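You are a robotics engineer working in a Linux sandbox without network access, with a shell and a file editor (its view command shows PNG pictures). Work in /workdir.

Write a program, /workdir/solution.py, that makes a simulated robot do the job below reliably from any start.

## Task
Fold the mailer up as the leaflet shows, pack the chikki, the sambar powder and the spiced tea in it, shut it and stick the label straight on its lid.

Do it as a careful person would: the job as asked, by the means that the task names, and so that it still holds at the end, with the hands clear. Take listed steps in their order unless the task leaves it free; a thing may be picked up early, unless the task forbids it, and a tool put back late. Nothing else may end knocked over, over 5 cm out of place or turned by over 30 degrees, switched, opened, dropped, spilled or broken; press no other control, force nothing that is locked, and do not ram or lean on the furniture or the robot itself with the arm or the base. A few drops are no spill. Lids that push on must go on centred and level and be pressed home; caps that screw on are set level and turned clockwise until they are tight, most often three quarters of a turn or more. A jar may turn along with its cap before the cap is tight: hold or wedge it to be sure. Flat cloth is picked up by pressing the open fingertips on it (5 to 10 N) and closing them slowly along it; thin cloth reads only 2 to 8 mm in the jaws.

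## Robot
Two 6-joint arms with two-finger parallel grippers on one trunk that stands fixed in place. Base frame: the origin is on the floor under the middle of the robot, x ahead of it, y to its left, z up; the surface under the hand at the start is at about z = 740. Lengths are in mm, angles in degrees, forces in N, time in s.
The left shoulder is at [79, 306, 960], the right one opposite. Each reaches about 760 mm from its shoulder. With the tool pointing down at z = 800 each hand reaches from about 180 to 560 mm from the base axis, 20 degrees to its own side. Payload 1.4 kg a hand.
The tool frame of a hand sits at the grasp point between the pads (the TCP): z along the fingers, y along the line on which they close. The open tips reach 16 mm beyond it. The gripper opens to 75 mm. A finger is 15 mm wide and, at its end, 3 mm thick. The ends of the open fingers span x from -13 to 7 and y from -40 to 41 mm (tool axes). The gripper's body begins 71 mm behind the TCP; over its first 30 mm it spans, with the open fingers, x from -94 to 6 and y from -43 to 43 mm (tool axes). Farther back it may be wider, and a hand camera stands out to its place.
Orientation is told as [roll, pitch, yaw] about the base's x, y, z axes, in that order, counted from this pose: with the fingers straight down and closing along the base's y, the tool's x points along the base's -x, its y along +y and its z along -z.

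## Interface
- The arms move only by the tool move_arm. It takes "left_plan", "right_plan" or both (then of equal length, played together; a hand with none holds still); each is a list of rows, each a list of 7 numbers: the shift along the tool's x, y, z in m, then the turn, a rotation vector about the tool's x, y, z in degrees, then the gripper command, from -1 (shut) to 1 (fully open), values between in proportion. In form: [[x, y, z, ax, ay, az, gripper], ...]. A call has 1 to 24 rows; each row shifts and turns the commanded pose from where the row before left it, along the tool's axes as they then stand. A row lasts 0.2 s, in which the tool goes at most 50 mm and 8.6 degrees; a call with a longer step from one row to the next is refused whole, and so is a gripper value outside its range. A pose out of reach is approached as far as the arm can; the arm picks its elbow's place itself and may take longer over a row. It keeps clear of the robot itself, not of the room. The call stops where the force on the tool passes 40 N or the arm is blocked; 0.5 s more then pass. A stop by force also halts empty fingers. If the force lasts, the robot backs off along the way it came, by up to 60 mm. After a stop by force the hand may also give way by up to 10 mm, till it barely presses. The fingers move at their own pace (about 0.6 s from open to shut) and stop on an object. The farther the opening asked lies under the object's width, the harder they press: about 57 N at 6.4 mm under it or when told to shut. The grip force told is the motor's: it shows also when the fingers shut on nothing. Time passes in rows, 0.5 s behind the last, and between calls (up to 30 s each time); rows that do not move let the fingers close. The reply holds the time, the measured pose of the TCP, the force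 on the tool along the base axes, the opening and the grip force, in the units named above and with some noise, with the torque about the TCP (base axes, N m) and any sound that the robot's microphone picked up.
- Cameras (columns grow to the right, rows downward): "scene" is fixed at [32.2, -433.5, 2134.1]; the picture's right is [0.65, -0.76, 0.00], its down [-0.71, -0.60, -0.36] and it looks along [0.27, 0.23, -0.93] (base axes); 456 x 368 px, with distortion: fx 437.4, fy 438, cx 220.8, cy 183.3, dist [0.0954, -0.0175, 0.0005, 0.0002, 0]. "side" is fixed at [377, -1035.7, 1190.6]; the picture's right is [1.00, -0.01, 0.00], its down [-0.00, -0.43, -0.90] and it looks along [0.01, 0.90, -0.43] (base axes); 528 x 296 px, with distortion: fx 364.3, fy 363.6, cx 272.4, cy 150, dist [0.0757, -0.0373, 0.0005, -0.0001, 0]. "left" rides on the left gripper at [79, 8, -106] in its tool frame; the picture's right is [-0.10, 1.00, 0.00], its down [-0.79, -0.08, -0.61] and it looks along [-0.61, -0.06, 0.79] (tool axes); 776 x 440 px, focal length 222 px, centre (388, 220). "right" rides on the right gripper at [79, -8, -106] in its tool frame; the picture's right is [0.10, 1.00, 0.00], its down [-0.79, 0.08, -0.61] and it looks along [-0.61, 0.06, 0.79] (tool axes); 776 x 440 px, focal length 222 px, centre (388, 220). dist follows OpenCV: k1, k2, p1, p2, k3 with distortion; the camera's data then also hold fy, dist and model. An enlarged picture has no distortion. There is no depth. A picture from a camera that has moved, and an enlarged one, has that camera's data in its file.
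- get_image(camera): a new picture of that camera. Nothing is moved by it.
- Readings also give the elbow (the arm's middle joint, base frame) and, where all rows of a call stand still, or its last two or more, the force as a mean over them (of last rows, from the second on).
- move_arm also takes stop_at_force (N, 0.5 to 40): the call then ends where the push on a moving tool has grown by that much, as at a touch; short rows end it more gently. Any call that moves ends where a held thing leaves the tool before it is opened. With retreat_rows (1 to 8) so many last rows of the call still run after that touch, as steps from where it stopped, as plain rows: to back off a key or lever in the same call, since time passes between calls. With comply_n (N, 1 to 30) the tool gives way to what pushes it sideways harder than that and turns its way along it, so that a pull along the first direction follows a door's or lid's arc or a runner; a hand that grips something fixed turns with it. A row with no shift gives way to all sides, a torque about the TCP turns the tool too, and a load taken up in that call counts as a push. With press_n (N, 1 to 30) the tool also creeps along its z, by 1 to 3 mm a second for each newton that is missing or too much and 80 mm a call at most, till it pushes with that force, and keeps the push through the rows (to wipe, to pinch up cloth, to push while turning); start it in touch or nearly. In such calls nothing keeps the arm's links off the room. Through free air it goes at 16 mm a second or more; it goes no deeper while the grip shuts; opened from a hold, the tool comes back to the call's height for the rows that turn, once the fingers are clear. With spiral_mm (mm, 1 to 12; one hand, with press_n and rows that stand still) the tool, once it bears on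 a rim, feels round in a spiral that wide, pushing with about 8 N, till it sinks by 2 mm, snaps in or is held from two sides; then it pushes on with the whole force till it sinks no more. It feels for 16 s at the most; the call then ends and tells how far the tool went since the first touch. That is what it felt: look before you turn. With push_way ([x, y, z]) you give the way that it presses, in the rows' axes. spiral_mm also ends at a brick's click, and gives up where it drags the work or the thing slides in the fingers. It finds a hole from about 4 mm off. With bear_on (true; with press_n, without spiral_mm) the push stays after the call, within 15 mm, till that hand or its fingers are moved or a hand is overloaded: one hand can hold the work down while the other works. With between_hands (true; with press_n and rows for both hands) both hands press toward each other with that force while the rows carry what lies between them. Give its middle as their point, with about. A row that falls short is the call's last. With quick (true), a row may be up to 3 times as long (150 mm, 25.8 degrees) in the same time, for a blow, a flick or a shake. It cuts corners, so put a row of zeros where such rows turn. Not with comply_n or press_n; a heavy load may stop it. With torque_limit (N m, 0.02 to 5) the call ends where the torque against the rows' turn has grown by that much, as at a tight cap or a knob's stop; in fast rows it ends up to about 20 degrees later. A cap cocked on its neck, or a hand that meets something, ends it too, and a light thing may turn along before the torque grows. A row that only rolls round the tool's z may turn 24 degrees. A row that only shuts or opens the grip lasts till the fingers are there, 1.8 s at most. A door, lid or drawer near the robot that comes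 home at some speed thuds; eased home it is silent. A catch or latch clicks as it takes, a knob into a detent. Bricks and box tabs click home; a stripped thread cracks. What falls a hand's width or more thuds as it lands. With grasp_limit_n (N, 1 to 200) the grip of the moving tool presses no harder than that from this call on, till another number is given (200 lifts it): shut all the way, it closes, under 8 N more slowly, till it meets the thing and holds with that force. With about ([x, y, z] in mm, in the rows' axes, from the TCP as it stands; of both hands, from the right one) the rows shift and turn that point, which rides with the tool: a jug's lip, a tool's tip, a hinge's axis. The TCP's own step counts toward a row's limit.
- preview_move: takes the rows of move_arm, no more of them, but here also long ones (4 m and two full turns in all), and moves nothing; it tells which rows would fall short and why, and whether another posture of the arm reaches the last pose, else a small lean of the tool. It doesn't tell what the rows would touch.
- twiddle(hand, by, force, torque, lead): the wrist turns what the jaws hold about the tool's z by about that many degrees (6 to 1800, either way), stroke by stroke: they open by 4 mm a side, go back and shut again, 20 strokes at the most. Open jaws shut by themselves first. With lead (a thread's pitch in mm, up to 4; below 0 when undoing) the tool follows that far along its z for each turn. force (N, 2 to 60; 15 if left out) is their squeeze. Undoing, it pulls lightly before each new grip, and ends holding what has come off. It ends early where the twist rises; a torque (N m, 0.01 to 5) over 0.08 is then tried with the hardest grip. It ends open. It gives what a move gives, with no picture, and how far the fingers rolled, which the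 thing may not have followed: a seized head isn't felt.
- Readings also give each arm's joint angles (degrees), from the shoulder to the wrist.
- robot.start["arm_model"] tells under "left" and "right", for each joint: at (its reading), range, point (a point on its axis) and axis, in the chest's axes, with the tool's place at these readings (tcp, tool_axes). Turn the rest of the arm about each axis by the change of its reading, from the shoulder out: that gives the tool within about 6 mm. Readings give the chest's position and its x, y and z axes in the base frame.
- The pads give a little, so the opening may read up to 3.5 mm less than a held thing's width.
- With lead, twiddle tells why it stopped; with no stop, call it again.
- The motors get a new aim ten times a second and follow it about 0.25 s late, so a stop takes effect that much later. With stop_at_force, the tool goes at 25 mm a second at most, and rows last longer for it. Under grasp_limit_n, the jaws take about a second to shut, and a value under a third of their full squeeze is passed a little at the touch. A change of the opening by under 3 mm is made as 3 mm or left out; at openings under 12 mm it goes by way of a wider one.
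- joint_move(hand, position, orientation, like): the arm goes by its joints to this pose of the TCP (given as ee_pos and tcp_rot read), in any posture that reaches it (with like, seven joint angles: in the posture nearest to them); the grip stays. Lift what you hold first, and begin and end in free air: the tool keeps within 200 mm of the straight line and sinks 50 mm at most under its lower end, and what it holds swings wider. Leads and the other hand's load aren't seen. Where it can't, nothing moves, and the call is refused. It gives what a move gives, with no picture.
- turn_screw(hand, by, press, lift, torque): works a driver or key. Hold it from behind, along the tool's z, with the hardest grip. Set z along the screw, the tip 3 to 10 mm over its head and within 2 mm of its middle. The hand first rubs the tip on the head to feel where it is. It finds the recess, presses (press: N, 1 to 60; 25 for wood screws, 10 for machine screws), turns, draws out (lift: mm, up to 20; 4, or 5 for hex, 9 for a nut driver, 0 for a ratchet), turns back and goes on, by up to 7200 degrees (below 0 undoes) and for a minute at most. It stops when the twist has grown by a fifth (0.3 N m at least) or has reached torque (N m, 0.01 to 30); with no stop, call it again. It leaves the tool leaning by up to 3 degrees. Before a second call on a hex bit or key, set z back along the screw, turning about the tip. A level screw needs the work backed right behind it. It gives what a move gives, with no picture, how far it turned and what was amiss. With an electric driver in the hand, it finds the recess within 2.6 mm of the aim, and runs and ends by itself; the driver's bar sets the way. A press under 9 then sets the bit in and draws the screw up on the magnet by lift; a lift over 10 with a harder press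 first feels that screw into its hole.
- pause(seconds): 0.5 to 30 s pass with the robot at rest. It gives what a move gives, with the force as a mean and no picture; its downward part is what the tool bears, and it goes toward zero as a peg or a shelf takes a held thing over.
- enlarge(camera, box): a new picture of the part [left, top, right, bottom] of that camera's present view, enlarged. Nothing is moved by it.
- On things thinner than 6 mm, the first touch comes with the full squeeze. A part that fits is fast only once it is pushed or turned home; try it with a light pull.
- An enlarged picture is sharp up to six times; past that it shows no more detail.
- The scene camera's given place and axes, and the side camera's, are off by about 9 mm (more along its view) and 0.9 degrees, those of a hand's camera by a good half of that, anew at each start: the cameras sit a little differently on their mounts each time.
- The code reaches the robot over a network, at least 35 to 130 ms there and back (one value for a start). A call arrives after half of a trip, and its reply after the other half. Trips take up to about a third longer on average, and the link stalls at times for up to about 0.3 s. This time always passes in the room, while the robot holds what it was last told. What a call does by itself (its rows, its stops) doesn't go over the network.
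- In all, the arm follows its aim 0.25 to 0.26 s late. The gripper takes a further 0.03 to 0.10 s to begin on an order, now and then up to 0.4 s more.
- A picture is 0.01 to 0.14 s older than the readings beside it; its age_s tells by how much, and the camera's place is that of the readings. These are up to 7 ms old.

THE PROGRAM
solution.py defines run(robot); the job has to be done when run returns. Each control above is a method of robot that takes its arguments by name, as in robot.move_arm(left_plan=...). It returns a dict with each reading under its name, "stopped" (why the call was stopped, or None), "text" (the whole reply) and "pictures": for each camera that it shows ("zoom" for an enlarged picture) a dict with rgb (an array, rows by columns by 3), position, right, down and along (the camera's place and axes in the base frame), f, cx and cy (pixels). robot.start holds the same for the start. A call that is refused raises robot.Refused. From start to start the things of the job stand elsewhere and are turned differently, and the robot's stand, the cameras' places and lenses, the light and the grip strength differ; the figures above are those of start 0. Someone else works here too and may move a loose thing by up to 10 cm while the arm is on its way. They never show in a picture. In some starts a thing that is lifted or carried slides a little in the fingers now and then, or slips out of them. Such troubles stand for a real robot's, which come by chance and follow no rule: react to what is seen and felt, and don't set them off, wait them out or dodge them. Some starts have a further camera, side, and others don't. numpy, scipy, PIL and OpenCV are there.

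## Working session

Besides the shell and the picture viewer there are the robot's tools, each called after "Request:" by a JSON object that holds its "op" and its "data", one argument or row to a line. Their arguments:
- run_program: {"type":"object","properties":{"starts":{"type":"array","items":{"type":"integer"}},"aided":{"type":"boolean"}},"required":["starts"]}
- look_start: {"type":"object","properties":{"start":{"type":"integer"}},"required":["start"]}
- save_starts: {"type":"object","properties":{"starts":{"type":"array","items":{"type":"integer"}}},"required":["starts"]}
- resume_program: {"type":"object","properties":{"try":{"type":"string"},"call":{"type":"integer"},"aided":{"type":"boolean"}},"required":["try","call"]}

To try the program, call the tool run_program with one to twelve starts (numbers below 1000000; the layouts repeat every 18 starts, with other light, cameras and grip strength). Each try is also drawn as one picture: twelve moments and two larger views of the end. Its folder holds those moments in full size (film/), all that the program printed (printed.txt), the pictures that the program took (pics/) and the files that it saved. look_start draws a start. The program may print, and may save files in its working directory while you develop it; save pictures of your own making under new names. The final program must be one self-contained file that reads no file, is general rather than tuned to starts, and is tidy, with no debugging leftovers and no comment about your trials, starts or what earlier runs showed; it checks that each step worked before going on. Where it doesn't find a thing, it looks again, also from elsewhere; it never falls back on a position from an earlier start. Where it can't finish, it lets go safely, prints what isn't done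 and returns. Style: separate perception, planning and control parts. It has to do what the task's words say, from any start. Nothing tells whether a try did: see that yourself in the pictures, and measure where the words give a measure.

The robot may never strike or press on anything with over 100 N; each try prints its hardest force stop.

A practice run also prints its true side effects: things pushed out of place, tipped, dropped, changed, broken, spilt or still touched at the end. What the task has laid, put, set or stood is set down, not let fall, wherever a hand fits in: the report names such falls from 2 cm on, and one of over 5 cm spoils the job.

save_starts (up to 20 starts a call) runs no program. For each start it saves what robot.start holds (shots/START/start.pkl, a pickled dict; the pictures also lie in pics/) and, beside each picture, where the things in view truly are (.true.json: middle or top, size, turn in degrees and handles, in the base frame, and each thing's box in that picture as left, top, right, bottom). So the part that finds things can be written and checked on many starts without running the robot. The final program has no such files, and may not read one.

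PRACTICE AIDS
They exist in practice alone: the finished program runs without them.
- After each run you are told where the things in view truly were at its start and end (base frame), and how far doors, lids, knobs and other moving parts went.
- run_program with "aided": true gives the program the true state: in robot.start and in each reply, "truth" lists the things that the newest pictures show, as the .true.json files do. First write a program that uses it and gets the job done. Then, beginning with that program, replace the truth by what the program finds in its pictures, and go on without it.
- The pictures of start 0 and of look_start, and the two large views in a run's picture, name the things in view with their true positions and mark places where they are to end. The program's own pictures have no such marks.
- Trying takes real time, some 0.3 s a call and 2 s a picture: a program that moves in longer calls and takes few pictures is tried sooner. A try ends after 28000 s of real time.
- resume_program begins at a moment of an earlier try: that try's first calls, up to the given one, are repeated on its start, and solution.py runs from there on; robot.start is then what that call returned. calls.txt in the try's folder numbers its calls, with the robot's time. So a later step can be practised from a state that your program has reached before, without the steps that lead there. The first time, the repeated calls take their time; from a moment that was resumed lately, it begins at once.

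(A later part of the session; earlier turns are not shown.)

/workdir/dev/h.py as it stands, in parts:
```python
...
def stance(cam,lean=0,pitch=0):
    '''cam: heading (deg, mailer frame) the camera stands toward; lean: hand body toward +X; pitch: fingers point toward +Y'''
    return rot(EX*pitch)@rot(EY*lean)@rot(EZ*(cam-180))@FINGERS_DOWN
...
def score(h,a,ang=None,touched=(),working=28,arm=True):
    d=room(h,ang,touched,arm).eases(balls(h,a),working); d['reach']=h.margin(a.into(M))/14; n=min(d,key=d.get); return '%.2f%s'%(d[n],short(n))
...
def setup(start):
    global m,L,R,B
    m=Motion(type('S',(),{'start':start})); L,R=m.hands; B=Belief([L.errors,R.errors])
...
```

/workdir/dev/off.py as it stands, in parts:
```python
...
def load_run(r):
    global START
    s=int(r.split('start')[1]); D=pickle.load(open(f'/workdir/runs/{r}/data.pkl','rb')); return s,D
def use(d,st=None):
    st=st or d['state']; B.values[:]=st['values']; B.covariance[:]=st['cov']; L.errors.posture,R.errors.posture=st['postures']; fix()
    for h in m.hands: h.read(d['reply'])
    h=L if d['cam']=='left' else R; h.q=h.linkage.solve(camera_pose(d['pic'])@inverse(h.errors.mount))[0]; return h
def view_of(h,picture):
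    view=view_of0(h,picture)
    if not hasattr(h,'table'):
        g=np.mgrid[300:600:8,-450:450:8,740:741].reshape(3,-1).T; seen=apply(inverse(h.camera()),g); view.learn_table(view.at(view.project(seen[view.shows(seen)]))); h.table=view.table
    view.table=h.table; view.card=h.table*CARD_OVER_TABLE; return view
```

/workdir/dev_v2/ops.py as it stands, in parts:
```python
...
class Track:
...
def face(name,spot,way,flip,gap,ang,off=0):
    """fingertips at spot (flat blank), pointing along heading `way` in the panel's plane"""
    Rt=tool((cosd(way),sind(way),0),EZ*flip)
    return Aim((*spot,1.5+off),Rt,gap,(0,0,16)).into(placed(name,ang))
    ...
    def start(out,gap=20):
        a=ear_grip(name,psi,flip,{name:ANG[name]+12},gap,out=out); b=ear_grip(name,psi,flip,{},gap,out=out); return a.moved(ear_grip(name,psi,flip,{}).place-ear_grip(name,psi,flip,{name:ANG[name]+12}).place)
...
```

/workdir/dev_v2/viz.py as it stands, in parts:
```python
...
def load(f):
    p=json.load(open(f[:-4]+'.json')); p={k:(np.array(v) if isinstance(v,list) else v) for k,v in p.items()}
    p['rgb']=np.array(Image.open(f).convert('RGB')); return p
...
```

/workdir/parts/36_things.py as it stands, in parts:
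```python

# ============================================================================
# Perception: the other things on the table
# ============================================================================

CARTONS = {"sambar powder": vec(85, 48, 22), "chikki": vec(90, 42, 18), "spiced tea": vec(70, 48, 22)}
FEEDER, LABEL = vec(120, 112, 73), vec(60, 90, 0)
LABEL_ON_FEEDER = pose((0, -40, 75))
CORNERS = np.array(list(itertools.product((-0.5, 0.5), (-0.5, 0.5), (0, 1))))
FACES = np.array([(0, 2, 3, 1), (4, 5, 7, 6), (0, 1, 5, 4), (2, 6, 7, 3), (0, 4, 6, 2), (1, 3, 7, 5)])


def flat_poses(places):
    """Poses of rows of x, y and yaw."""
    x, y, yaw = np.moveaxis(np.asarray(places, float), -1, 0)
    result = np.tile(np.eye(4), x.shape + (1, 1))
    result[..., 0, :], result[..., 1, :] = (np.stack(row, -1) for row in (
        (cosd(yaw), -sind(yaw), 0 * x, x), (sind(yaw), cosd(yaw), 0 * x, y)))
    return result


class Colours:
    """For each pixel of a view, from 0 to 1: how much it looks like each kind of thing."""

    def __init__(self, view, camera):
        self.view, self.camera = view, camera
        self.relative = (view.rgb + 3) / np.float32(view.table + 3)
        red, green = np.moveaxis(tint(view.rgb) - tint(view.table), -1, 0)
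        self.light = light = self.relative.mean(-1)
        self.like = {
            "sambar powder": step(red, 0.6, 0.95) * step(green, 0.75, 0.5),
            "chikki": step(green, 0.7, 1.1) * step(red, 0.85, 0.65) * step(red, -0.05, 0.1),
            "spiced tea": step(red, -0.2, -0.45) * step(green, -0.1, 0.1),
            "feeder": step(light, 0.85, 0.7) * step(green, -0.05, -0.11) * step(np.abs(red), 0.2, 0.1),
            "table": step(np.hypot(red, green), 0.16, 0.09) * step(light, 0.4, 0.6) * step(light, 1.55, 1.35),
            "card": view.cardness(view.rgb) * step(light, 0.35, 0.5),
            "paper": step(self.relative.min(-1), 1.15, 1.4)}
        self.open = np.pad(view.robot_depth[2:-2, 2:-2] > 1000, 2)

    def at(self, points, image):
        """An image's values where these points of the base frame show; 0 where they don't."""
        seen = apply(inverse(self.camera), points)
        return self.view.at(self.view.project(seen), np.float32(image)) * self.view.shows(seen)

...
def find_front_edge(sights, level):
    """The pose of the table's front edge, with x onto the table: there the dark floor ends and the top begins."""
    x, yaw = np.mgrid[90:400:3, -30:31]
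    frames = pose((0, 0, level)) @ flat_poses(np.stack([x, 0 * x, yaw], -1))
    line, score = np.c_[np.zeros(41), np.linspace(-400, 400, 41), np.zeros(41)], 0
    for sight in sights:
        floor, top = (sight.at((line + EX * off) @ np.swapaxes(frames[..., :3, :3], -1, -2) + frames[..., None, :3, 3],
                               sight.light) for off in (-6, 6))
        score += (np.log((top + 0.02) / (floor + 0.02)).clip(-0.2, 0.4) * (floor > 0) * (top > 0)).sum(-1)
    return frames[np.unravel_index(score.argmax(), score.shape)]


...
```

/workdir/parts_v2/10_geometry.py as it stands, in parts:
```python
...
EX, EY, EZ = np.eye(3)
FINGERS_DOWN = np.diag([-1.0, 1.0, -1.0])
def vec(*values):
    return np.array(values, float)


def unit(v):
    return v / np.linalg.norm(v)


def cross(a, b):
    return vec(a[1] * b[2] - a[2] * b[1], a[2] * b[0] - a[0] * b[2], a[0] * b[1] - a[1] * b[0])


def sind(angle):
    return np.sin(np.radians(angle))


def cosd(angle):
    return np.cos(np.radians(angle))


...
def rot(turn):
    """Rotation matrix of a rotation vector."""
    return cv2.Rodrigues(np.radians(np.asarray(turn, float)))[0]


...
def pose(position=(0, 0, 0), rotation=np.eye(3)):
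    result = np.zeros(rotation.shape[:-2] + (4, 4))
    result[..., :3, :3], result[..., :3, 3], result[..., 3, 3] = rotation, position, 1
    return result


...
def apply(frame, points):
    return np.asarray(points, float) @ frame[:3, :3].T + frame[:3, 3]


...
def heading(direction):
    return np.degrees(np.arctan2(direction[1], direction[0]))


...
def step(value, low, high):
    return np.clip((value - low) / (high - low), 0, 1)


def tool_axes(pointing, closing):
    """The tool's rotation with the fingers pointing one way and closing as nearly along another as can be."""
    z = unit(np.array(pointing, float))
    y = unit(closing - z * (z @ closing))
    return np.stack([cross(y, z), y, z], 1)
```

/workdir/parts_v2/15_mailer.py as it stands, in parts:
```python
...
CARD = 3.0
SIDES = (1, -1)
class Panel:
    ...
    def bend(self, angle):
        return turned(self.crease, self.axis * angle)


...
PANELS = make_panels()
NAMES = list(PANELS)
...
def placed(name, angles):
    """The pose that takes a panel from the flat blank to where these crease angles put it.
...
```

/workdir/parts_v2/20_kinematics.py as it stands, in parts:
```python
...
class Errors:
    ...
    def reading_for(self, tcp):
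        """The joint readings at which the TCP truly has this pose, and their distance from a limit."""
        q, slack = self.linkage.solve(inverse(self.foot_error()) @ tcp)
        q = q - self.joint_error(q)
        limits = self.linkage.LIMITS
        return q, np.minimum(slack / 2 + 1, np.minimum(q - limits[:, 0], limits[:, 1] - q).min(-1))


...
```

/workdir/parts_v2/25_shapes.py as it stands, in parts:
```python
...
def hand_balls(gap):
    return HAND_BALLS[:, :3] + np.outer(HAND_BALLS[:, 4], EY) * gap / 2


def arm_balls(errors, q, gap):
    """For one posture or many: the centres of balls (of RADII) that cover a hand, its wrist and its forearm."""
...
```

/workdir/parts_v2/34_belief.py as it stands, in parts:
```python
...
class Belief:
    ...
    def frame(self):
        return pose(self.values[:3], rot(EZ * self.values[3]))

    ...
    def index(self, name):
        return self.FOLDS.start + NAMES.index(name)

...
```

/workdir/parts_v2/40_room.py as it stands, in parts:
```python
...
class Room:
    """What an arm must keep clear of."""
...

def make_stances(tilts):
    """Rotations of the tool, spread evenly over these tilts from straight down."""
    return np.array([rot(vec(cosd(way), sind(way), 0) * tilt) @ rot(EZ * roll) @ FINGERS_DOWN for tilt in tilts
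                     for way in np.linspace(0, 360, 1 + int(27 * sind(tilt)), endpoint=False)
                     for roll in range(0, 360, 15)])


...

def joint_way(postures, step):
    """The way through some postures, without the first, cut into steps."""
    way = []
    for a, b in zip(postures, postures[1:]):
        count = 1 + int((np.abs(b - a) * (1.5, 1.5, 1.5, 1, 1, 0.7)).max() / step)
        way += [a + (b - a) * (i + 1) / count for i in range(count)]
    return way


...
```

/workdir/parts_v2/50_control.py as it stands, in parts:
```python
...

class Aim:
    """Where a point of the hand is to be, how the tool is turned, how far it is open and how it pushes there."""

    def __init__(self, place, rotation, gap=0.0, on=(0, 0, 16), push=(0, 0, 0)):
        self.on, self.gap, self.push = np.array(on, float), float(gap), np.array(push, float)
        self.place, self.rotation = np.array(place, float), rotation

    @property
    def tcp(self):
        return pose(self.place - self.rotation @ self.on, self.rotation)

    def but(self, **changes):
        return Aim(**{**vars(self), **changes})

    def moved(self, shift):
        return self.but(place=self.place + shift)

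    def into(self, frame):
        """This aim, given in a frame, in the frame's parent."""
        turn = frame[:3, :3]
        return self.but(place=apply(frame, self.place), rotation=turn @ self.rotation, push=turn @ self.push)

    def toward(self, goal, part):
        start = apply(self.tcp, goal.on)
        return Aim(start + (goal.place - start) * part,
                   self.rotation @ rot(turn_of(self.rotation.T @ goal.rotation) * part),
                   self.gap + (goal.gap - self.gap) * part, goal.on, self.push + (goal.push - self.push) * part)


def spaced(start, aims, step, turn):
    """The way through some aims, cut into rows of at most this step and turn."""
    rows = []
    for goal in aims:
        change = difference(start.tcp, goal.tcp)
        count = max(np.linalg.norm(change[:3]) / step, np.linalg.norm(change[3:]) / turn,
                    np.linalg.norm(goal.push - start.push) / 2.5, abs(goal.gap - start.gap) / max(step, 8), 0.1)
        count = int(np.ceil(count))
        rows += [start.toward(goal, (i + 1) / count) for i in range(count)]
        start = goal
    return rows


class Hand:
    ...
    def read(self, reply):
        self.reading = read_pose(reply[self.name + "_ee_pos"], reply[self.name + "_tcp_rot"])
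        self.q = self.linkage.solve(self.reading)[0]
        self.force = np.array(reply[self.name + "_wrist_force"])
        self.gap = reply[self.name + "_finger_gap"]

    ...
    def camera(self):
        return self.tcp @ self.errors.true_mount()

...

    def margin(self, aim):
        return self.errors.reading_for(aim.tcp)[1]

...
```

View /workdir/viz/m.png

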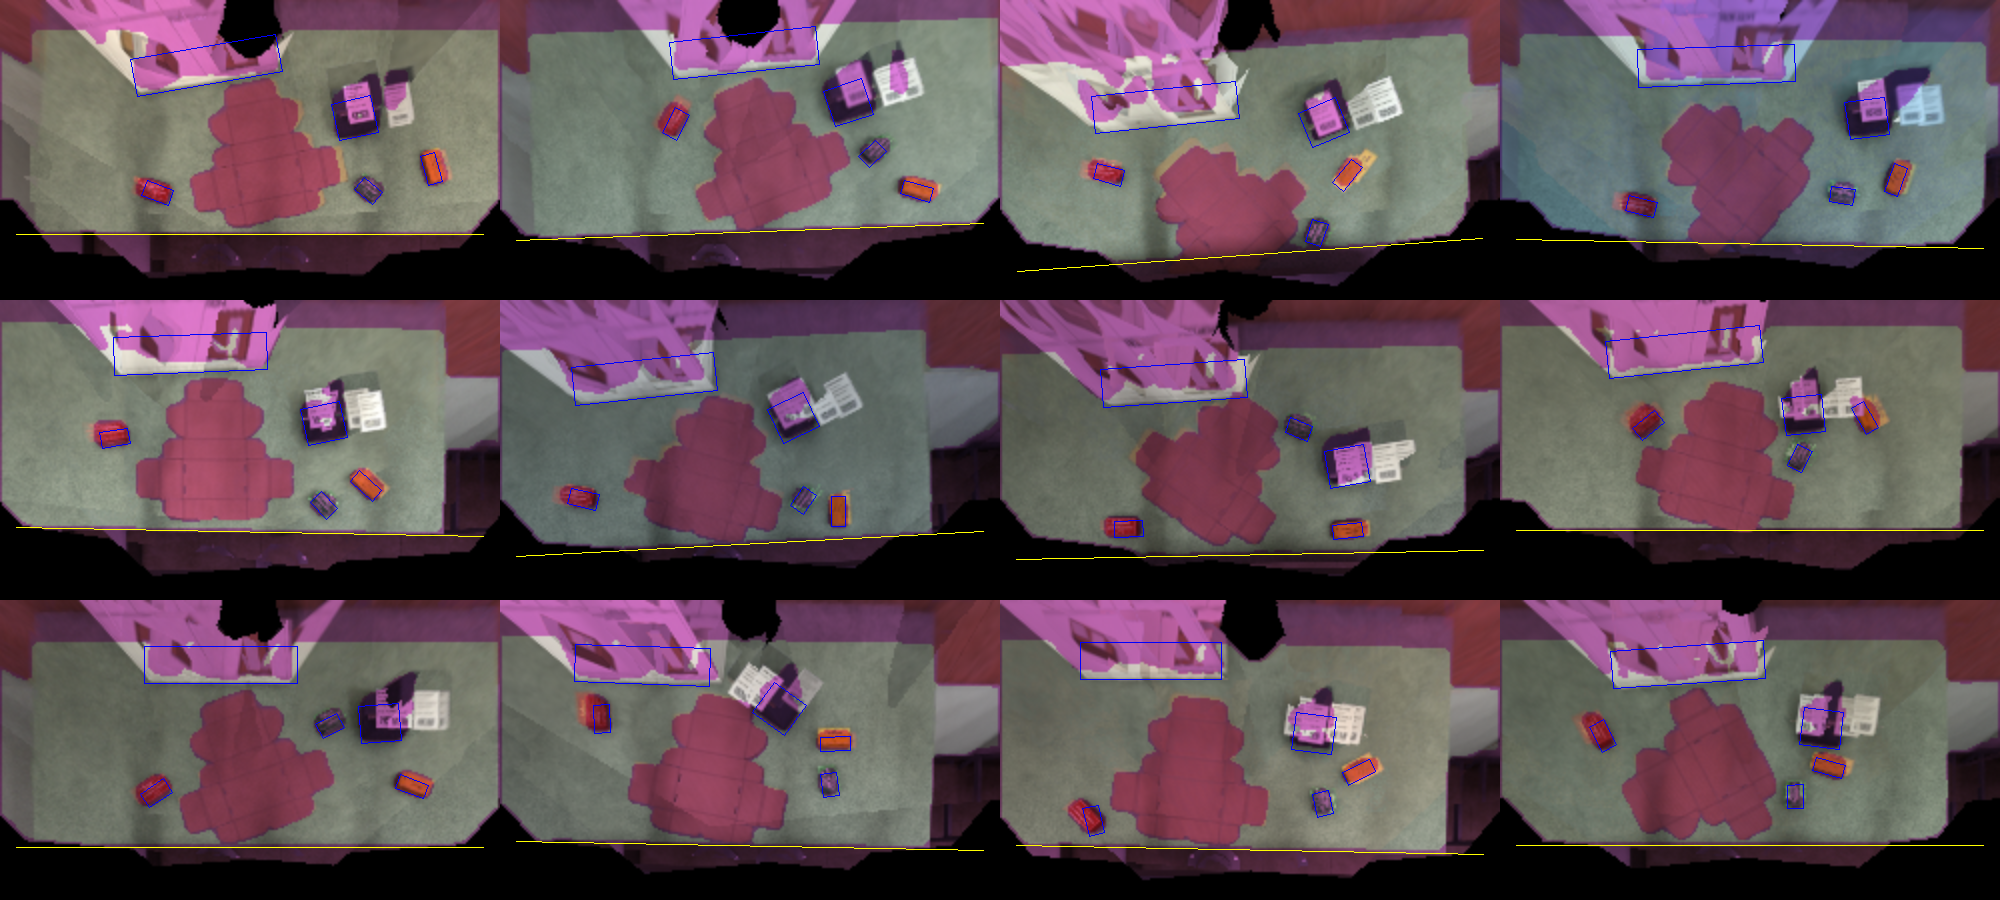

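```bash
cd /workdir && python3 - <<'EOF'
s=open('parts/36_things.py').read()
s=s.replace("score += (np.log((top + 0.02) / (floor + 0.02)).clip(-0.2, 0.4) * (floor > 0) * (top > 0)).sum(-1)\n    return frames[np.unravel_index(score.argmax(), score.shape)]",
"score += (step(top / (floor + 1e-3), 1.3, 1.8) * (floor > 0)).sum(-1)\n    return frames[np.unravel_index(score.argmax(), score.shape)] if score.max() > 20 else pose((90, 0, level))")
s=s.replace('''with x onto the table: there the dark floor ends and the top begins."""''','''with x onto the table: there the dark floor ends and the top begins.

    Where no edge shows, the table reaches under the robot's body.
    """''')
open('parts/36_things.py','w').write(s)

c=open('parts/50_control.py').read()
a=c.index('class Aim:'); b=c.index('def spaced')
aim=c[a:b]
c=c[:a]+c[b:]
open('parts/50_control.py','w').write(c)

r=open('parts/40_room.py').read()
a=r.index('def make_stances'); b=r.index('def joint_way')
r=r[:a]+r[b:]
open('parts/40_room.py','w').write(r)

open('parts/42_aims.py','w').write('''

# ============================================================================
# Planning: aims for a hand, and manoeuvres made of them
# ============================================================================

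'''+aim+'''def stance(camera, lean=0, pitch=0):
    """The tool's rotation with its camera toward a heading, its body leaning to +x and its fingers pitched to +y."""
    return rot(EX * pitch) @ rot(EY * lean) @ rot(EZ * (camera - 180)) @ FINGERS_DOWN


def make_stances(tilts):
    """Rotations of the tool, spread evenly over these tilts from straight down."""
    return [rot(vec(cosd(way), sind(way), 0) * tilt) @ rot(EZ * roll) @ FINGERS_DOWN for tilt in tilts
            for way in np.linspace(0, 360, 1 + int(27 * sind(tilt)), endpoint=False) for roll in range(0, 360, 20)]


STANCES = make_stances((0, 12, 24, 36, 48))


def touch(place, rotation, way=-EZ, gap=0.0):
    """The aim that puts the fingertips' foremost point along a way at a place."""
    local, balls = way @ rotation, hand_balls(gap)[:8]
    weights = np.exp(balls @ local / 1.5)
    middle = weights @ balls / weights.sum()
    return Aim(place, rotation, gap, middle + local * ((balls @ local).max() + 1.8 - middle @ local))


def pinch(name, spot, way, flip, angles, gap=0.0, out=0.0):
    """Fingers on both faces of a panel, at a spot of the flat blank and pointing along a heading there."""
    pointing = vec(cosd(way), sind(way), 0)
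    aim = Aim(vec(*spot, CARD / 2) - pointing * out, tool_axes(pointing, EZ * flip), gap)
    return aim.into(placed(name, angles))


def moment(angle, length):
    """The moment, in N mm, with which a crease of this length resists being bent to an angle."""
    return np.sign(angle) * 2.2 * length * np.radians(min(abs(angle), 0.343 * abs(angle) + 7))


def spring_back(angle):
    """The angle at which a crease comes to rest after being held at this one."""
    return 0.635 * (angle - 10.6)


class Manoeuvre:
    """What one hand does, in the mailer's frame. It has variants, of which the one with most room is chosen."""

    touched, working = (), 30  # what the fingers may meet, and with how many mm of their ends

    def __init__(self, hand, angles):
        """angles: the mailer's crease angles, which looks may keep up to date."""
        self.hand, self.side, self.angles = hand, -hand.sign, angles
        self.variant = self.table = None

    def variants(self):
        raise NotImplementedError

    def stages(self):
        """Telling moments of the present variant: each an aim, and the crease angles that have changed by then."""
        raise NotImplementedError

    def cost(self):
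        """How much of its room the present variant is worth less than the best liked."""
        return 0.0

    def tabulate(self):
        variants, costs, groups = list(self.variants()), [], {}
        for index, self.variant in enumerate(variants):
            costs.append(self.cost())
            for aim, changes in self.stages():
                groups.setdefault((4 * round(aim.gap / 4), *changes.items()), []).append((index, aim.tcp))
        groups = [(gap, {**self.angles, **dict(changes)}, *map(np.array, zip(*rows)))
                  for (gap, *changes), rows in groups.items()]
        return variants, np.array(costs), groups

    def choose(self, frame, blocks, other_arm=None):
        """Takes the best variant and tells its ease: 1 is ample, under 0.25 may brush, under 0 is out of reach."""
        self.table = variants, costs, groups = self.table or self.tabulate()
        eases, postures = np.full(len(variants), 1.3), []
        for _, _, indices, tcps in groups:
            q, margin = self.hand.errors.reading_for(frame @ tcps)
            np.minimum.at(eases, indices, margin / 14)
            postures.append(q)
        for (gap, angles, indices, _), q in zip(groups, postures):
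            hopeful = eases[indices] > min(0, eases.max() - 0.01)
            if hopeful.any():
                room = Room(frame, angles, blocks, other_arm, self.touched)
                found = room.eases(arm_balls(self.hand.errors, q[hopeful], gap), self.working)
                np.minimum.at(eases, indices[hopeful], np.min(list(found.values()), 0))
        best = (eases - costs * step(eases, 0, 0.5)).argmax()
        self.variant = variants[best]
        return eases[best]

    def sweep(self, frame):
        """The balls of the arm at each stage."""
        return np.array([self.hand.balls_at(aim.into(frame)) for aim, _ in self.stages()])

    def shapes(self):
        """The first, the middle and the last of the shapes that the mailer goes through."""
        changes = [changes for _, changes in self.stages()]
        return [changes[0], changes[len(changes) // 2], changes[-1]]
''')

open('parts/44_manoeuvres.py','w').write('''

# ============================================================================
# Planning: the manoeuvres that hold the mailer
# ============================================================================

WALL_X, WALL_TOP = 94.8, 66.0


def strip(side):
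    return [("outer", side), ("top", side), ("inner", side)]


def ears(side):
    return [("front ear", side), ("back ear", side)]


def walls(side):
    return ["front"] + strip(side) + ears(side)


class Press(Manoeuvre):
    """Fingertips bear on one of some spots, while the mailer goes through some shapes."""

    working = 12

    def __init__(self, hand, angles, spots, touched, shapes=({},), stances=STANCES, gap=0):
        super().__init__(hand, angles)
        self.spots, self.touched, self.changes, self.stances, self.gap = spots, touched, shapes, stances, gap

    def variants(self):
        return itertools.product(self.spots, self.stances)

    def cost(self):
        return 0.5 * (1 + self.variant[1][2, 2])

    def aim(self):
        return touch(*self.variant, gap=self.gap)

    def stages(self):
        aim = Aim(self.variant[0] + EZ * 4, self.variant[1], self.gap, (0, 0, 14))
        return [(aim, changes) for changes in self.changes]


class Straddle(Manoeuvre):
    """Pinches the standing front wall down to its foot, where it holds the base against the lid's pull."""

    touched, working = ("table", "base", "front"), 75

    def variants(self):
        return (22, 15, 30)

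    def cost(self):
        return abs(self.variant - 22) / 30

    def aim(self, y, up, gap, force=0):
        rotation = stance(90 - 90 * self.side, self.side * self.variant)
        place = vec(-15 * self.side, y, CARD) + rotation[:, 2] * up / rotation[2, 2]
        return Aim(place, rotation, gap, (7, 0, 16), -EZ * force)

    def stages(self):
        return [(self.aim(-45, 40, 75), {}), (self.aim(-59, 0, 3), {})]


class EarGrip(Manoeuvre):
    """Pinches a folded ear, by which its wall can be set upright."""

    working = 100

    def __init__(self, hand, angles, name):
        super().__init__(hand, angles)
        self.name, self.wall, self.touched = name, PANELS[name].parent, [name]

    def variants(self):
        return itertools.product(range(-30, 50, 5), SIDES)

    def cost(self):
        return abs(self.variant[0]) / 200

    def aim(self, gap, out=0, changes=()):
        """The fingers point down along the ear, slanting toward its crease."""
        (slant, flip), (side, end) = self.variant, np.sign(PANELS[self.name].crease[:2])
        way = heading((-side * sind(slant), -end * cosd(slant)))
        return pinch(self.name, (side * 133, end * 94), way, flip, {**self.angles, **dict(changes)}, gap, out)

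    def stages(self):
        upright = {self.wall: 90}
        return [(self.aim(22, 30), {}), (self.aim(22), {}), (self.aim(3, 0, upright), upright)]


class WallGrip(Manoeuvre):
    """Pinches a finished side wall from above, to hold the box or to drag it."""

    working = 40

    def __init__(self, hand, angles, move=np.eye(4)):
        super().__init__(hand, angles)
        self.touched, self.move = walls(self.side), move

    def variants(self):
        return itertools.product((15, 5, 25, -5), (-12, -25))

    def cost(self):
        return abs(self.variant[0] - 15) / 100 + abs(self.variant[1] + 12) / 200

    def aim(self, gap, out=0):
        pitch, y = self.variant
        rotation = stance(-90, 0, pitch)
        return Aim(vec(self.side * WALL_X, y, 40) - rotation[:, 2] * out, rotation, gap)

    def stages(self):
        return [(self.aim(32, 32), {}), (self.aim(32), {})]


# ============================================================================
# Planning: the manoeuvres that fold the walls
# ============================================================================

class Lever(Manoeuvre):
    """Starts a flat panel: one fingertip pins its crease, the other squeezes its edge, and the hand tips over."""

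    touched = ["table"] + NAMES
    # where along the crease, the panel's width there, how far to tip, the pull toward the crease, seconds held
    PLANS = {"inner": (0, 61.4, 40, 6, 2), "front": (-50, 62.3, 38, 7, 2), "back": (-112, 61, 45, 7, 4)}

    def __init__(self, hand, angles, name):
        super().__init__(hand, angles)
        self.name, self.panel = name, PANELS[name]
        self.along, width, self.top, self.pull, self.hold = self.PLANS.get(name) or self.PLANS[name[0]]
        self.inset, self.span = 2 if name == "back" else 3, width - 3

    def variants(self):
        return SIDES

    def aim(self, tilt, width, gap, force=0, up=0, pinning=1.0, pull=0):
        """width: between the fingertips; pinning: the share of the force that is shifted to the one on the crease."""
        panel, flip = self.panel, self.variant
        rotation = rot(panel.axis * (tilt - 3)) @ tool_axes(-EZ, -panel.out * flip)
        pin = panel.crease + panel.axis * self.along + panel.out * self.inset + EZ * (CARD / 2 + up)
        return Aim(pin, rotation, gap, (0, flip * width / 2, 16), -EZ * force - panel.out * pull).on_point(
            (0, flip * width / 2 * pinning, 16))

    def stages(self):
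        return [(self.aim(tilt, self.span, self.span), {self.name: tilt}) for tilt in (0, self.top)]


class PushOver(Manoeuvre):
    """Folds the started front wall: a finger's pad drives its edge, then the fingertip its face."""

    touched, working = ("table", "front"), 70
    WIDTH, TOP = 62.3, 146

    def variants(self):
        return itertools.product((30, 20, 40), (10, 15))

    def cost(self):
        return abs(self.variant[0] - 30) / 50 + (self.variant[1] - 10) / 25

    def aim(self, angle, over, drive=0, load=1.0, out=0, up=0):
        """over: how far the fingertip reaches past the edge; drive: the push along the panel."""
        panel, rotation = PANELS["front"], stance(0, *self.variant)
        bent, pointing = panel.bend(angle), rotation[:, 2]
        outward, normal, slant = bent[:3, :3] @ panel.out, bent[:3, 2], unit(pointing * (0, 1, 1))
        edge = apply(bent, panel.crease + EX * 15 + panel.out * self.WIDTH - EZ * CARD / 2)
        if slant @ normal < 0:
            tip, lever = edge + pointing * over / (pointing @ slant), self.WIDTH
        else:
            tip, lever = edge - outward * over, self.WIDTH - over
        gap = np.interp(angle, (45, 100), (75, 25))
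        push = normal * load * moment(max(angle, 11), 190) / lever - outward * drive
        aim = Aim(tip + panel.out * out + EZ * up, rotation, gap, (5, -np.sign(rotation[1, 1]) * gap / 2, 16), push)
        return aim.into(placed("base", self.angles))

    def stages(self):
        return [(self.aim(angle, over), {"front": angle}) for angle, over in ((14, 15), (70, 16), (self.TOP, 18))]


class LiftBack(Manoeuvre):
    """Folds the back wall by the lid, which is pinched at its wing."""

    working, FOLD = 100, 35
    FIRST = [(50, -8, FOLD), (80, -15, FOLD), (100, -20, FOLD), (112, -25, FOLD)]  # back, lid and wing angles
    SECOND = [(100, -32, 30), (122, -44, 30), (138, -51, 30), (148, -55, 30)]

    def __init__(self, hand, angles):
        super().__init__(hand, angles)
        self.wing = "wing", self.side
        self.touched = [self.wing, "lid"]

    def variants(self):
        """The fingers' slant on the wing in the first and in the second lift."""
        return itertools.product((10, 0, 20), (32, 24, 40))

    def cost(self):
        return (abs(self.variant[0] - 10) + abs(self.variant[1] - 32)) / 60

    def shape(self, back, lid, wing):
        return {"back": back, "lid": lid, self.wing: wing}

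    def aim(self, shape, slant, gap=0, load=1.0, out=0):
        side, angles = self.side, self.shape(*shape)
        aim = pinch(self.wing, (side * 105, 170), 90 + side * (90 + slant), side, angles, gap, out)
        _, along, normal = placed("back", angles)[:3, :3].T
        across = (moment(shape[0], 190) - moment(shape[1], 174)) / 62.7 + 0.4
        return aim.but(push=load * (across * normal - 4 * along))

    def ready(self, out=0):
        """The open fingers round the wing as it lies."""
        lid, slant = placed("lid", self.angles)[:3, :3], self.variant[0]
        aim = self.aim((self.angles["back"], self.angles["lid"], self.FOLD), slant, 32, 0)
        return aim.moved(lid @ vec(self.side * cosd(slant) * out, sind(slant) * out,
                                   (self.angles[self.wing] - self.FOLD) / 5.5))

    def stages(self):
        return [(self.ready(50), {})] + [(self.aim(shape, slant, 3), self.shape(*shape)) for slant, shapes in zip(
            self.variant, (self.FIRST[1::2], self.SECOND[::3])) for shape in shapes]


class EarFold(EarGrip):
    """Folds an ear in, pinched by its faces."""

    TOP = 146

    def variants(self):
        return itertools.product(range(-10, 61, 5), SIDES)

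    def cost(self):
        return 0.0

    def ready(self, gap, out=0):
        """The fingers round the ear as it stands, already turned a little."""
        ahead = {self.name: self.angles[self.name] + 12}
        return self.aim(gap, out, ahead).moved(self.aim(0).place - self.aim(0, 0, ahead).place)

    def shape(self, angle):
        return {self.name: angle, self.wall: min(self.angles[self.wall], 84)}

    def stages(self):
        shapes = [self.shape(angle) for angle in np.linspace(self.angles[self.name] + 12, self.TOP, 7)[1:]]
        return [(self.ready(20, out), {}) for out in (35, 0)] + [(self.aim(3, 0, each), each) for each in shapes]


def strip_shape(side, outer, rest, lead=0):
    """The angles of a side strip whose two further creases are bent by so much in all."""
    return dict(zip(strip(side), (outer, (rest - lead) / 2, (rest + lead) / 2)))


class Scoop(Manoeuvre):
    """Raises an outer side wall: a finger slides under the started strip, and the jaws take it up by its end."""

    WAY = [(12, 28), (30, 24), (60, 20), (90, 18)]  # the outer crease, and the two others together

    def __init__(self, hand, angles):
        super().__init__(hand, angles)
        self.touched = strip(self.side) + ["table"]

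    def variants(self):
        return range(-20, 25, 5)

    def under(self, x, z):
        rotation = stance(-90, 0, self.variant)
        rotation = rot(EY * self.side * 52) @ rotation
        return Aim((self.side * x, 0, z), rotation, 30, (0, np.sign(rotation[0, 1] * self.side) * 18, 16))

    def shape(self, outer, rest):
        return strip_shape(self.side, outer, rest, 14)

    def aim(self, shape, gap=0, out=0):
        rotation = rot(EY * self.side * (90 - sum(shape.values()))) @ stance(-90, 0, self.variant)
        return Aim(apply(placed(("inner", self.side), shape), (self.side * (217 + out), 0, CARD / 2)), rotation, gap)

    def stages(self):
        shapes = [self.shape(*each) for each in self.WAY]
        return [(self.under(x, 4), {}) for x in (245, 220)] + [(self.aim(each, 3), each) for each in shapes]


class Roll(Manoeuvre):
    """Rolls an inner wall over the ears and down into the box, between one finger within and one without."""

    working = 80
    # the inner wall's angle to the base, the hand's lean, the outer wall's angle
    WAY = [(110, 35, 70), (135, 32, 80), (160, 27, 87), (180, 22, 87), (200, 14, 87), (220, 6, 88), (240, 0, 89),
           (255, 0, 90), (270, 0, 90)]

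    def __init__(self, hand, angles):
        super().__init__(hand, angles)
        self.touched = strip(self.side) + ears(self.side)

    def variants(self):
        return range(-10, 25, 5)

    def aim(self, angle, lean, outer, off=0, load=1.0):
        side, shape = self.side, strip_shape(self.side, outer, angle - outer)
        inner, rotation = placed(("inner", side), shape), rot(EY * side * lean) @ stance(-90, 0, self.variant)
        tip, finger, gap = apply(inner, (side * 214, -8, -off)), -np.sign(rotation[0, 1] * side), 60
        if angle > 170:
            top, across = apply(placed(("outer", side), shape), (side * 161.2, -8, 0)), -finger * rotation[:, 1]
            gap = max((top - tip) @ across, (side * 99.7 - tip[0]) / across[0]) + np.interp(angle, (170, 200), (10, 0))
            gap = np.clip(gap, 0, 70)
        push = inner[:3, 2] * moment((angle - outer) / 2, 112) / 46 * (np.interp(angle, (180, 220), (1, 0)), 1, 1)
        push -= (side * np.interp(angle, (135, 180, 220), (0, 1.5, 0)), 0, np.interp(angle, (180, 240), (0, 3)))
        return Aim(tip, rotation, gap, (0, finger * (gap / 2 + np.interp(angle, (150, 210), (3.5, 0))), 16), push * load)

    def now(self):
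        return sum(self.angles[name] for name in strip(self.side))

    def ready(self, off):
        lean = np.interp(self.now(), *np.array([(90, 38, 0)] + self.WAY).T[:2])
        return self.aim(self.now(), lean, self.angles["outer", self.side], off, 0)

    def way(self):
        return [each for each in self.WAY if each[0] > min(self.now(), 230)]

    def stages(self):
        return [(self.ready(0), {})] + [(self.aim(angle, lean, outer), strip_shape(self.side, outer, angle - outer))
                                        for angle, lean, outer in self.way()]


# ============================================================================
# Planning: the manoeuvres that close the lid
# ============================================================================

class LidFold(Manoeuvre):
    """Folds a wing or the flap, pinched by its faces; the lid is swayed to where the arm has room."""

    working = 100

    def __init__(self, hand, angles, name):
        super().__init__(hand, angles)
        self.name, self.touched, side = name, [name], self.side
        if name == "flap":
            self.spots, self.ways = [(side * x, 272) for x in (0, 30, 55)], [-90 - side * a for a in range(0, 51, 10)]
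            self.top, self.lids, self.leave = 118, (-40, -30, -20, -5), 14
        else:
            self.spots, self.ways = [(side * 122, 197), (side * 120, 180)], [-90 - side * a for a in range(0, 81, 10)]
            self.top, self.lids, self.leave = 110, (-25, -15, -5, 5), 17

    def variants(self):
        return itertools.product(self.spots, self.ways, SIDES, self.lids, self.lids)

    def cost(self):
        early, late = self.variant[3:]
        return (abs(early - self.angles["lid"]) + abs(late - early)) / 200

    def aim(self, lid, angle, gap=0, out=0):
        return pinch(self.name, *self.variant[:3], {**self.angles, "lid": lid, self.name: angle}, gap, out)

    def way(self):
        """The lid's angle and the panel's, from now till the panel is bent farthest."""
        lid, angle = self.angles["lid"], self.angles[self.name]
        return [(np.interp(part, (0, 0.35, 1), (lid, *self.variant[3:])), angle + (self.top - angle) * part)
                for part in np.linspace(0, 1, 7)]

    def end(self):
        return self.leave - 14, max(spring_back(self.top), self.angles[self.name])

    def stages(self):
        way = self.way()
        moments = [(*way[0], 34, 42)] + [(*each, 3, 0) for each in way[::2]] + [(*self.end(), 34, 38)]
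        return [(self.aim(*each), {"lid": each[0], self.name: each[1]}) for each in moments]


class WingRoll(Manoeuvre):
    """Bends a wing on toward the lid's inside, between one fingertip on it and one on the lid's back."""

    working, TOP = 60, 159

    def __init__(self, hand, angles):
        super().__init__(hand, angles)
        self.wing = "wing", self.side
        self.touched = [self.wing, "lid"]

    def variants(self):
        return itertools.product(range(10, 50, 5), (-20, -10, 0, 10, 20), SIDES)

    def way(self):
        return [angle for angle in (20, 45, 70, 90, 110, 125, 140) if angle > self.angles[self.wing] + 5] + [self.TOP]

    def shape(self, angle, lid):
        """lid: its angle at rest, from which the push on the wing sways it a little."""
        return {"lid": lid + np.interp(angle, (0, 45, 90, 125), (0, 5, 2, 0)), self.wing: angle}

    def aim(self, shape, off=0, load=1.0, gap=None):
        (slant, lean, flip), side, angle = self.variant, self.side, shape[self.wing]
        lid, wing = (placed(name, {**self.angles, **shape}) for name in ("lid", self.wing))
        pointing = (-side * cosd(slant) * cosd(lean), -sind(slant), -cosd(slant) * sind(lean))
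        rotation, normal = lid[:3, :3] @ tool_axes(pointing, EZ * flip * side), lid[:3, 2]
        tip, closing = apply(wing, (side * 128, 193.7, -off)), rotation[:, 1] @ normal
        if gap is None:
            gap = min(75, (tip - lid[:3, 3]) @ normal / abs(closing) + np.interp(angle, (90, 120, 138), (75, 14, 0)))
        push = wing[:3, 2] * 170 * np.radians(np.clip(angle, 0, 0.365 * angle + 6.7)) / 41 * load
        push -= normal * (push @ normal) * np.interp(angle, (115, 138), (0, 1))
        across = gap / 2 + np.interp(angle, (0, 40, 70, 120), (6, 3.5, 3, 0))
        return Aim(tip, rotation, gap, (np.interp(angle, (20, 60), (0, 4)), np.sign(closing) * across, 16), push)

    def ready(self, out=0):
        return self.aim({self.wing: self.angles[self.wing]}, 12, 0).moved(EX * self.side * out)

    def stages(self):
        shapes = [self.shape(angle, self.angles["lid"]) for angle in self.way()]
        return [(self.ready(), {})] + [(self.aim(each), each) for each in shapes]


class Shut(Manoeuvre):
    """Brings the lid down with one fingertip on its back, while the other keeps the flap aimed into the box."""

    touched, working = ("flap", "lid", "front"), 70
    # the lid's angle, the flap's, where the fingertip is on the flap, the hand's pitch
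    WAY = [(14, 104, 43, 5), (28, 104, 43, 8), (42, 106, 43, 10), (52, 113, 43, 12), (58, 113, 42, 12),
           (64, 113, 39, 12), (71, 109, 32, 12)]

    def variants(self):
        return itertools.product((0, -15 * self.side), (0, 10 * self.side, 20 * self.side), (0, 180))

    def clip(self, lid, flap, reach, pitch, slack=0, off=0, load=1.0):
        """slack: how far the finger at the lid's back stays off it."""
        (x, lean, camera), shape, rest = self.variant, {"back": 90, "lid": lid, "flap": flap}, self.angles["flap"]
        lid_frame, flap_frame, rotation = placed("lid", shape), placed("flap", shape), stance(camera, lean, pitch)
        normal, hinge = lid_frame[:3, 2], vec(x, 59, 64.2)
        finger = np.sign(rotation[:, 1] @ normal)
        tip, across = apply(flap_frame, (x, 236.6 + reach, -off)), finger * rotation[:, 1]
        gap = min(75, (tip - lid_frame[:3, 3]) @ normal / (across @ normal) + slack)
        on_flap = flap_frame[:3, 2] * 290 * np.clip((flap - rest) / (0.6 * rest + 11), 0, 1) / reach
        missing = np.interp(lid, (0, 12), (0, 300)) - cross(tip - hinge, on_flap)[0]
        on_lid = max(missing / cross(tip - across * gap - hinge, normal)[0], 0) * np.interp(slack, (0, 14), (1, 0))
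        on = (0, finger * (gap / 2 + np.interp(flap, (70, 130), (2.5, 0))), 16)
        return Aim(tip, rotation, gap, on, load * (on_flap + normal * on_lid) * (1, 0.15, 0.8))

    def ready(self, off):
        return self.clip(self.angles["lid"], self.angles["flap"], 43, 5, 50, off, 0)

    def way(self):
        """Aims, each with the lid's and the flap's angle, till the flap is within the front wall."""
        lid = self.angles["lid"]
        first = [(lid + 3, max(85, self.angles["flap"]), 43, 2, 40), (max(lid, 6), 100, 43, 3, 8)]
        moments = first + [each for each in self.WAY if each[0] > min(lid, 45)]
        return [(self.clip(*each), {"lid": each[0], "flap": each[1]}) for each in moments]

    def press(self, lid, along, load, off=0):
        """One fingertip on the lid's back, so far from its hinge."""
        (x, lean, camera), frame = self.variant, placed("lid", {"back": 90, "lid": lid})
        rotation = stance(camera, lean, np.interp(lid, (70, 90), (15, 0)))
        return Aim(apply(frame, (x, 121.7 + along, -off)), rotation, 75, (0, np.sign(rotation[1, 1]) * 39, 16),
                   frame[:3, 2] * load * 355 / along)

    def stages(self):
        return [(self.ready(14), {})] + self.way() + [(self.press(90, 95, 0), {"lid": 90, "flap": 92})]
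''')
a=open('parts/42_aims.py').read()
a=a.replace('''    def into(self, frame):''','''    def on_point(self, on):
        """The same pose of the tool, told by another of its points."""
        return self.but(on=on, place=apply(self.tcp, on))

    def backed(self, distance):
        return self.moved(-self.rotation[:, 2] * distance)

    def pressing(self, force):
        return self.but(push=-EZ * force)

    def into(self, frame):''')
open('parts/42_aims.py','w').write(a)
c=open('parts/50_control.py').read()
c=c.replace('''    def margin(self, aim):''','''    def balls_at(self, aim):
        return arm_balls(self.errors, self.errors.reading_for(aim.tcp)[0], aim.gap)

    def margin(self, aim):''')
open('parts/50_control.py','w').write(c)
EOF
python3 dev/t12.py 2>&1 | grep edge
```

```text
   edge 258.0 -1.0 leaflet (array([447.8, 128.2,  -0. ]), np.float64(11.0), np.float64(441.0))
   edge 267.0 2.0 leaflet (array([477.5,  -6.2,  -0. ]), np.float64(4.0), np.float64(442.0))
   edge 90.0 0.0 leaflet (array([491.5, 247.7,  -0. ]), np.float64(6.0), np.float64(435.0))
   edge 225.0 -1.0 leaflet (array([479.8, 106.8,  -0. ]), np.float64(3.0), np.float64(470.0))
   edge 264.0 -1.0 leaflet (array([475.5, 184.9,  -0. ]), np.float64(3.0), np.float64(458.0))
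   edge 228.0 3.0000000000000004 leaflet (array([454.1, 287.4,  -0. ]), np.float64(3.0), np.float64(430.0))
   edge 90.0 0.0 leaflet (array([562.7, 224.3,  -0. ]), np.float64(4.0), np.float64(434.0))
   edge 267.0 0.0 leaflet (array([480.6, 190.5,  -0. ]), np.float64(6.0), np.float64(467.0))
   edge 216.0 0.0 leaflet (array([492.,  87.,  -0.]), np.float64(0.0), np.float64(458.0))
   edge 222.0 -1.0 leaflet (array([480.2, 333. ,  -0. ]), np.float64(-1.0), np.float64(404.0))
   edge 210.0 -1.0 leaflet (array([504.7, 305.9,  -0. ]), np.float64(1.0), np.float64(422.0))
   edge 222.0 0.0 leaflet (array([487.1, 182. ,  -0. ]), np.float64(4.0), np.float64(459.0))
```

```bash
cd /workdir && cat > dev/t13.py <<'EOF'
exec(open('/workdir/dev/off.py').read())
ims=[]
for s in (2,6,11):
    _,D=load_run(f'081_start{s}'); setup(pickle.load(open(f'/workdir/shots/{s}/start.pkl','rb')))
    for d in D[:2]:
        h=use(d,D[3]['state']); c=Colours(view_of(h,d['pic']),h.camera()); g=np.insert(np.mgrid[400:40:-2,500:-500:-2].transpose(1,2,0),2,740,-1)
        ims.append(np.hstack([np.dstack([c.at(g,c.view.rgb[...,k]) for k in range(3)]),255*np.dstack([c.at(g,c.like[k]) for k in ('card','table','paper')])]))
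Image.fromarray(np.uint8(np.vstack([np.hstack(ims[i:i+2]) for i in (0,2,4)]))).save('m.png')
EOF
python3 dev/t13.py
```

```text
(no output)
```

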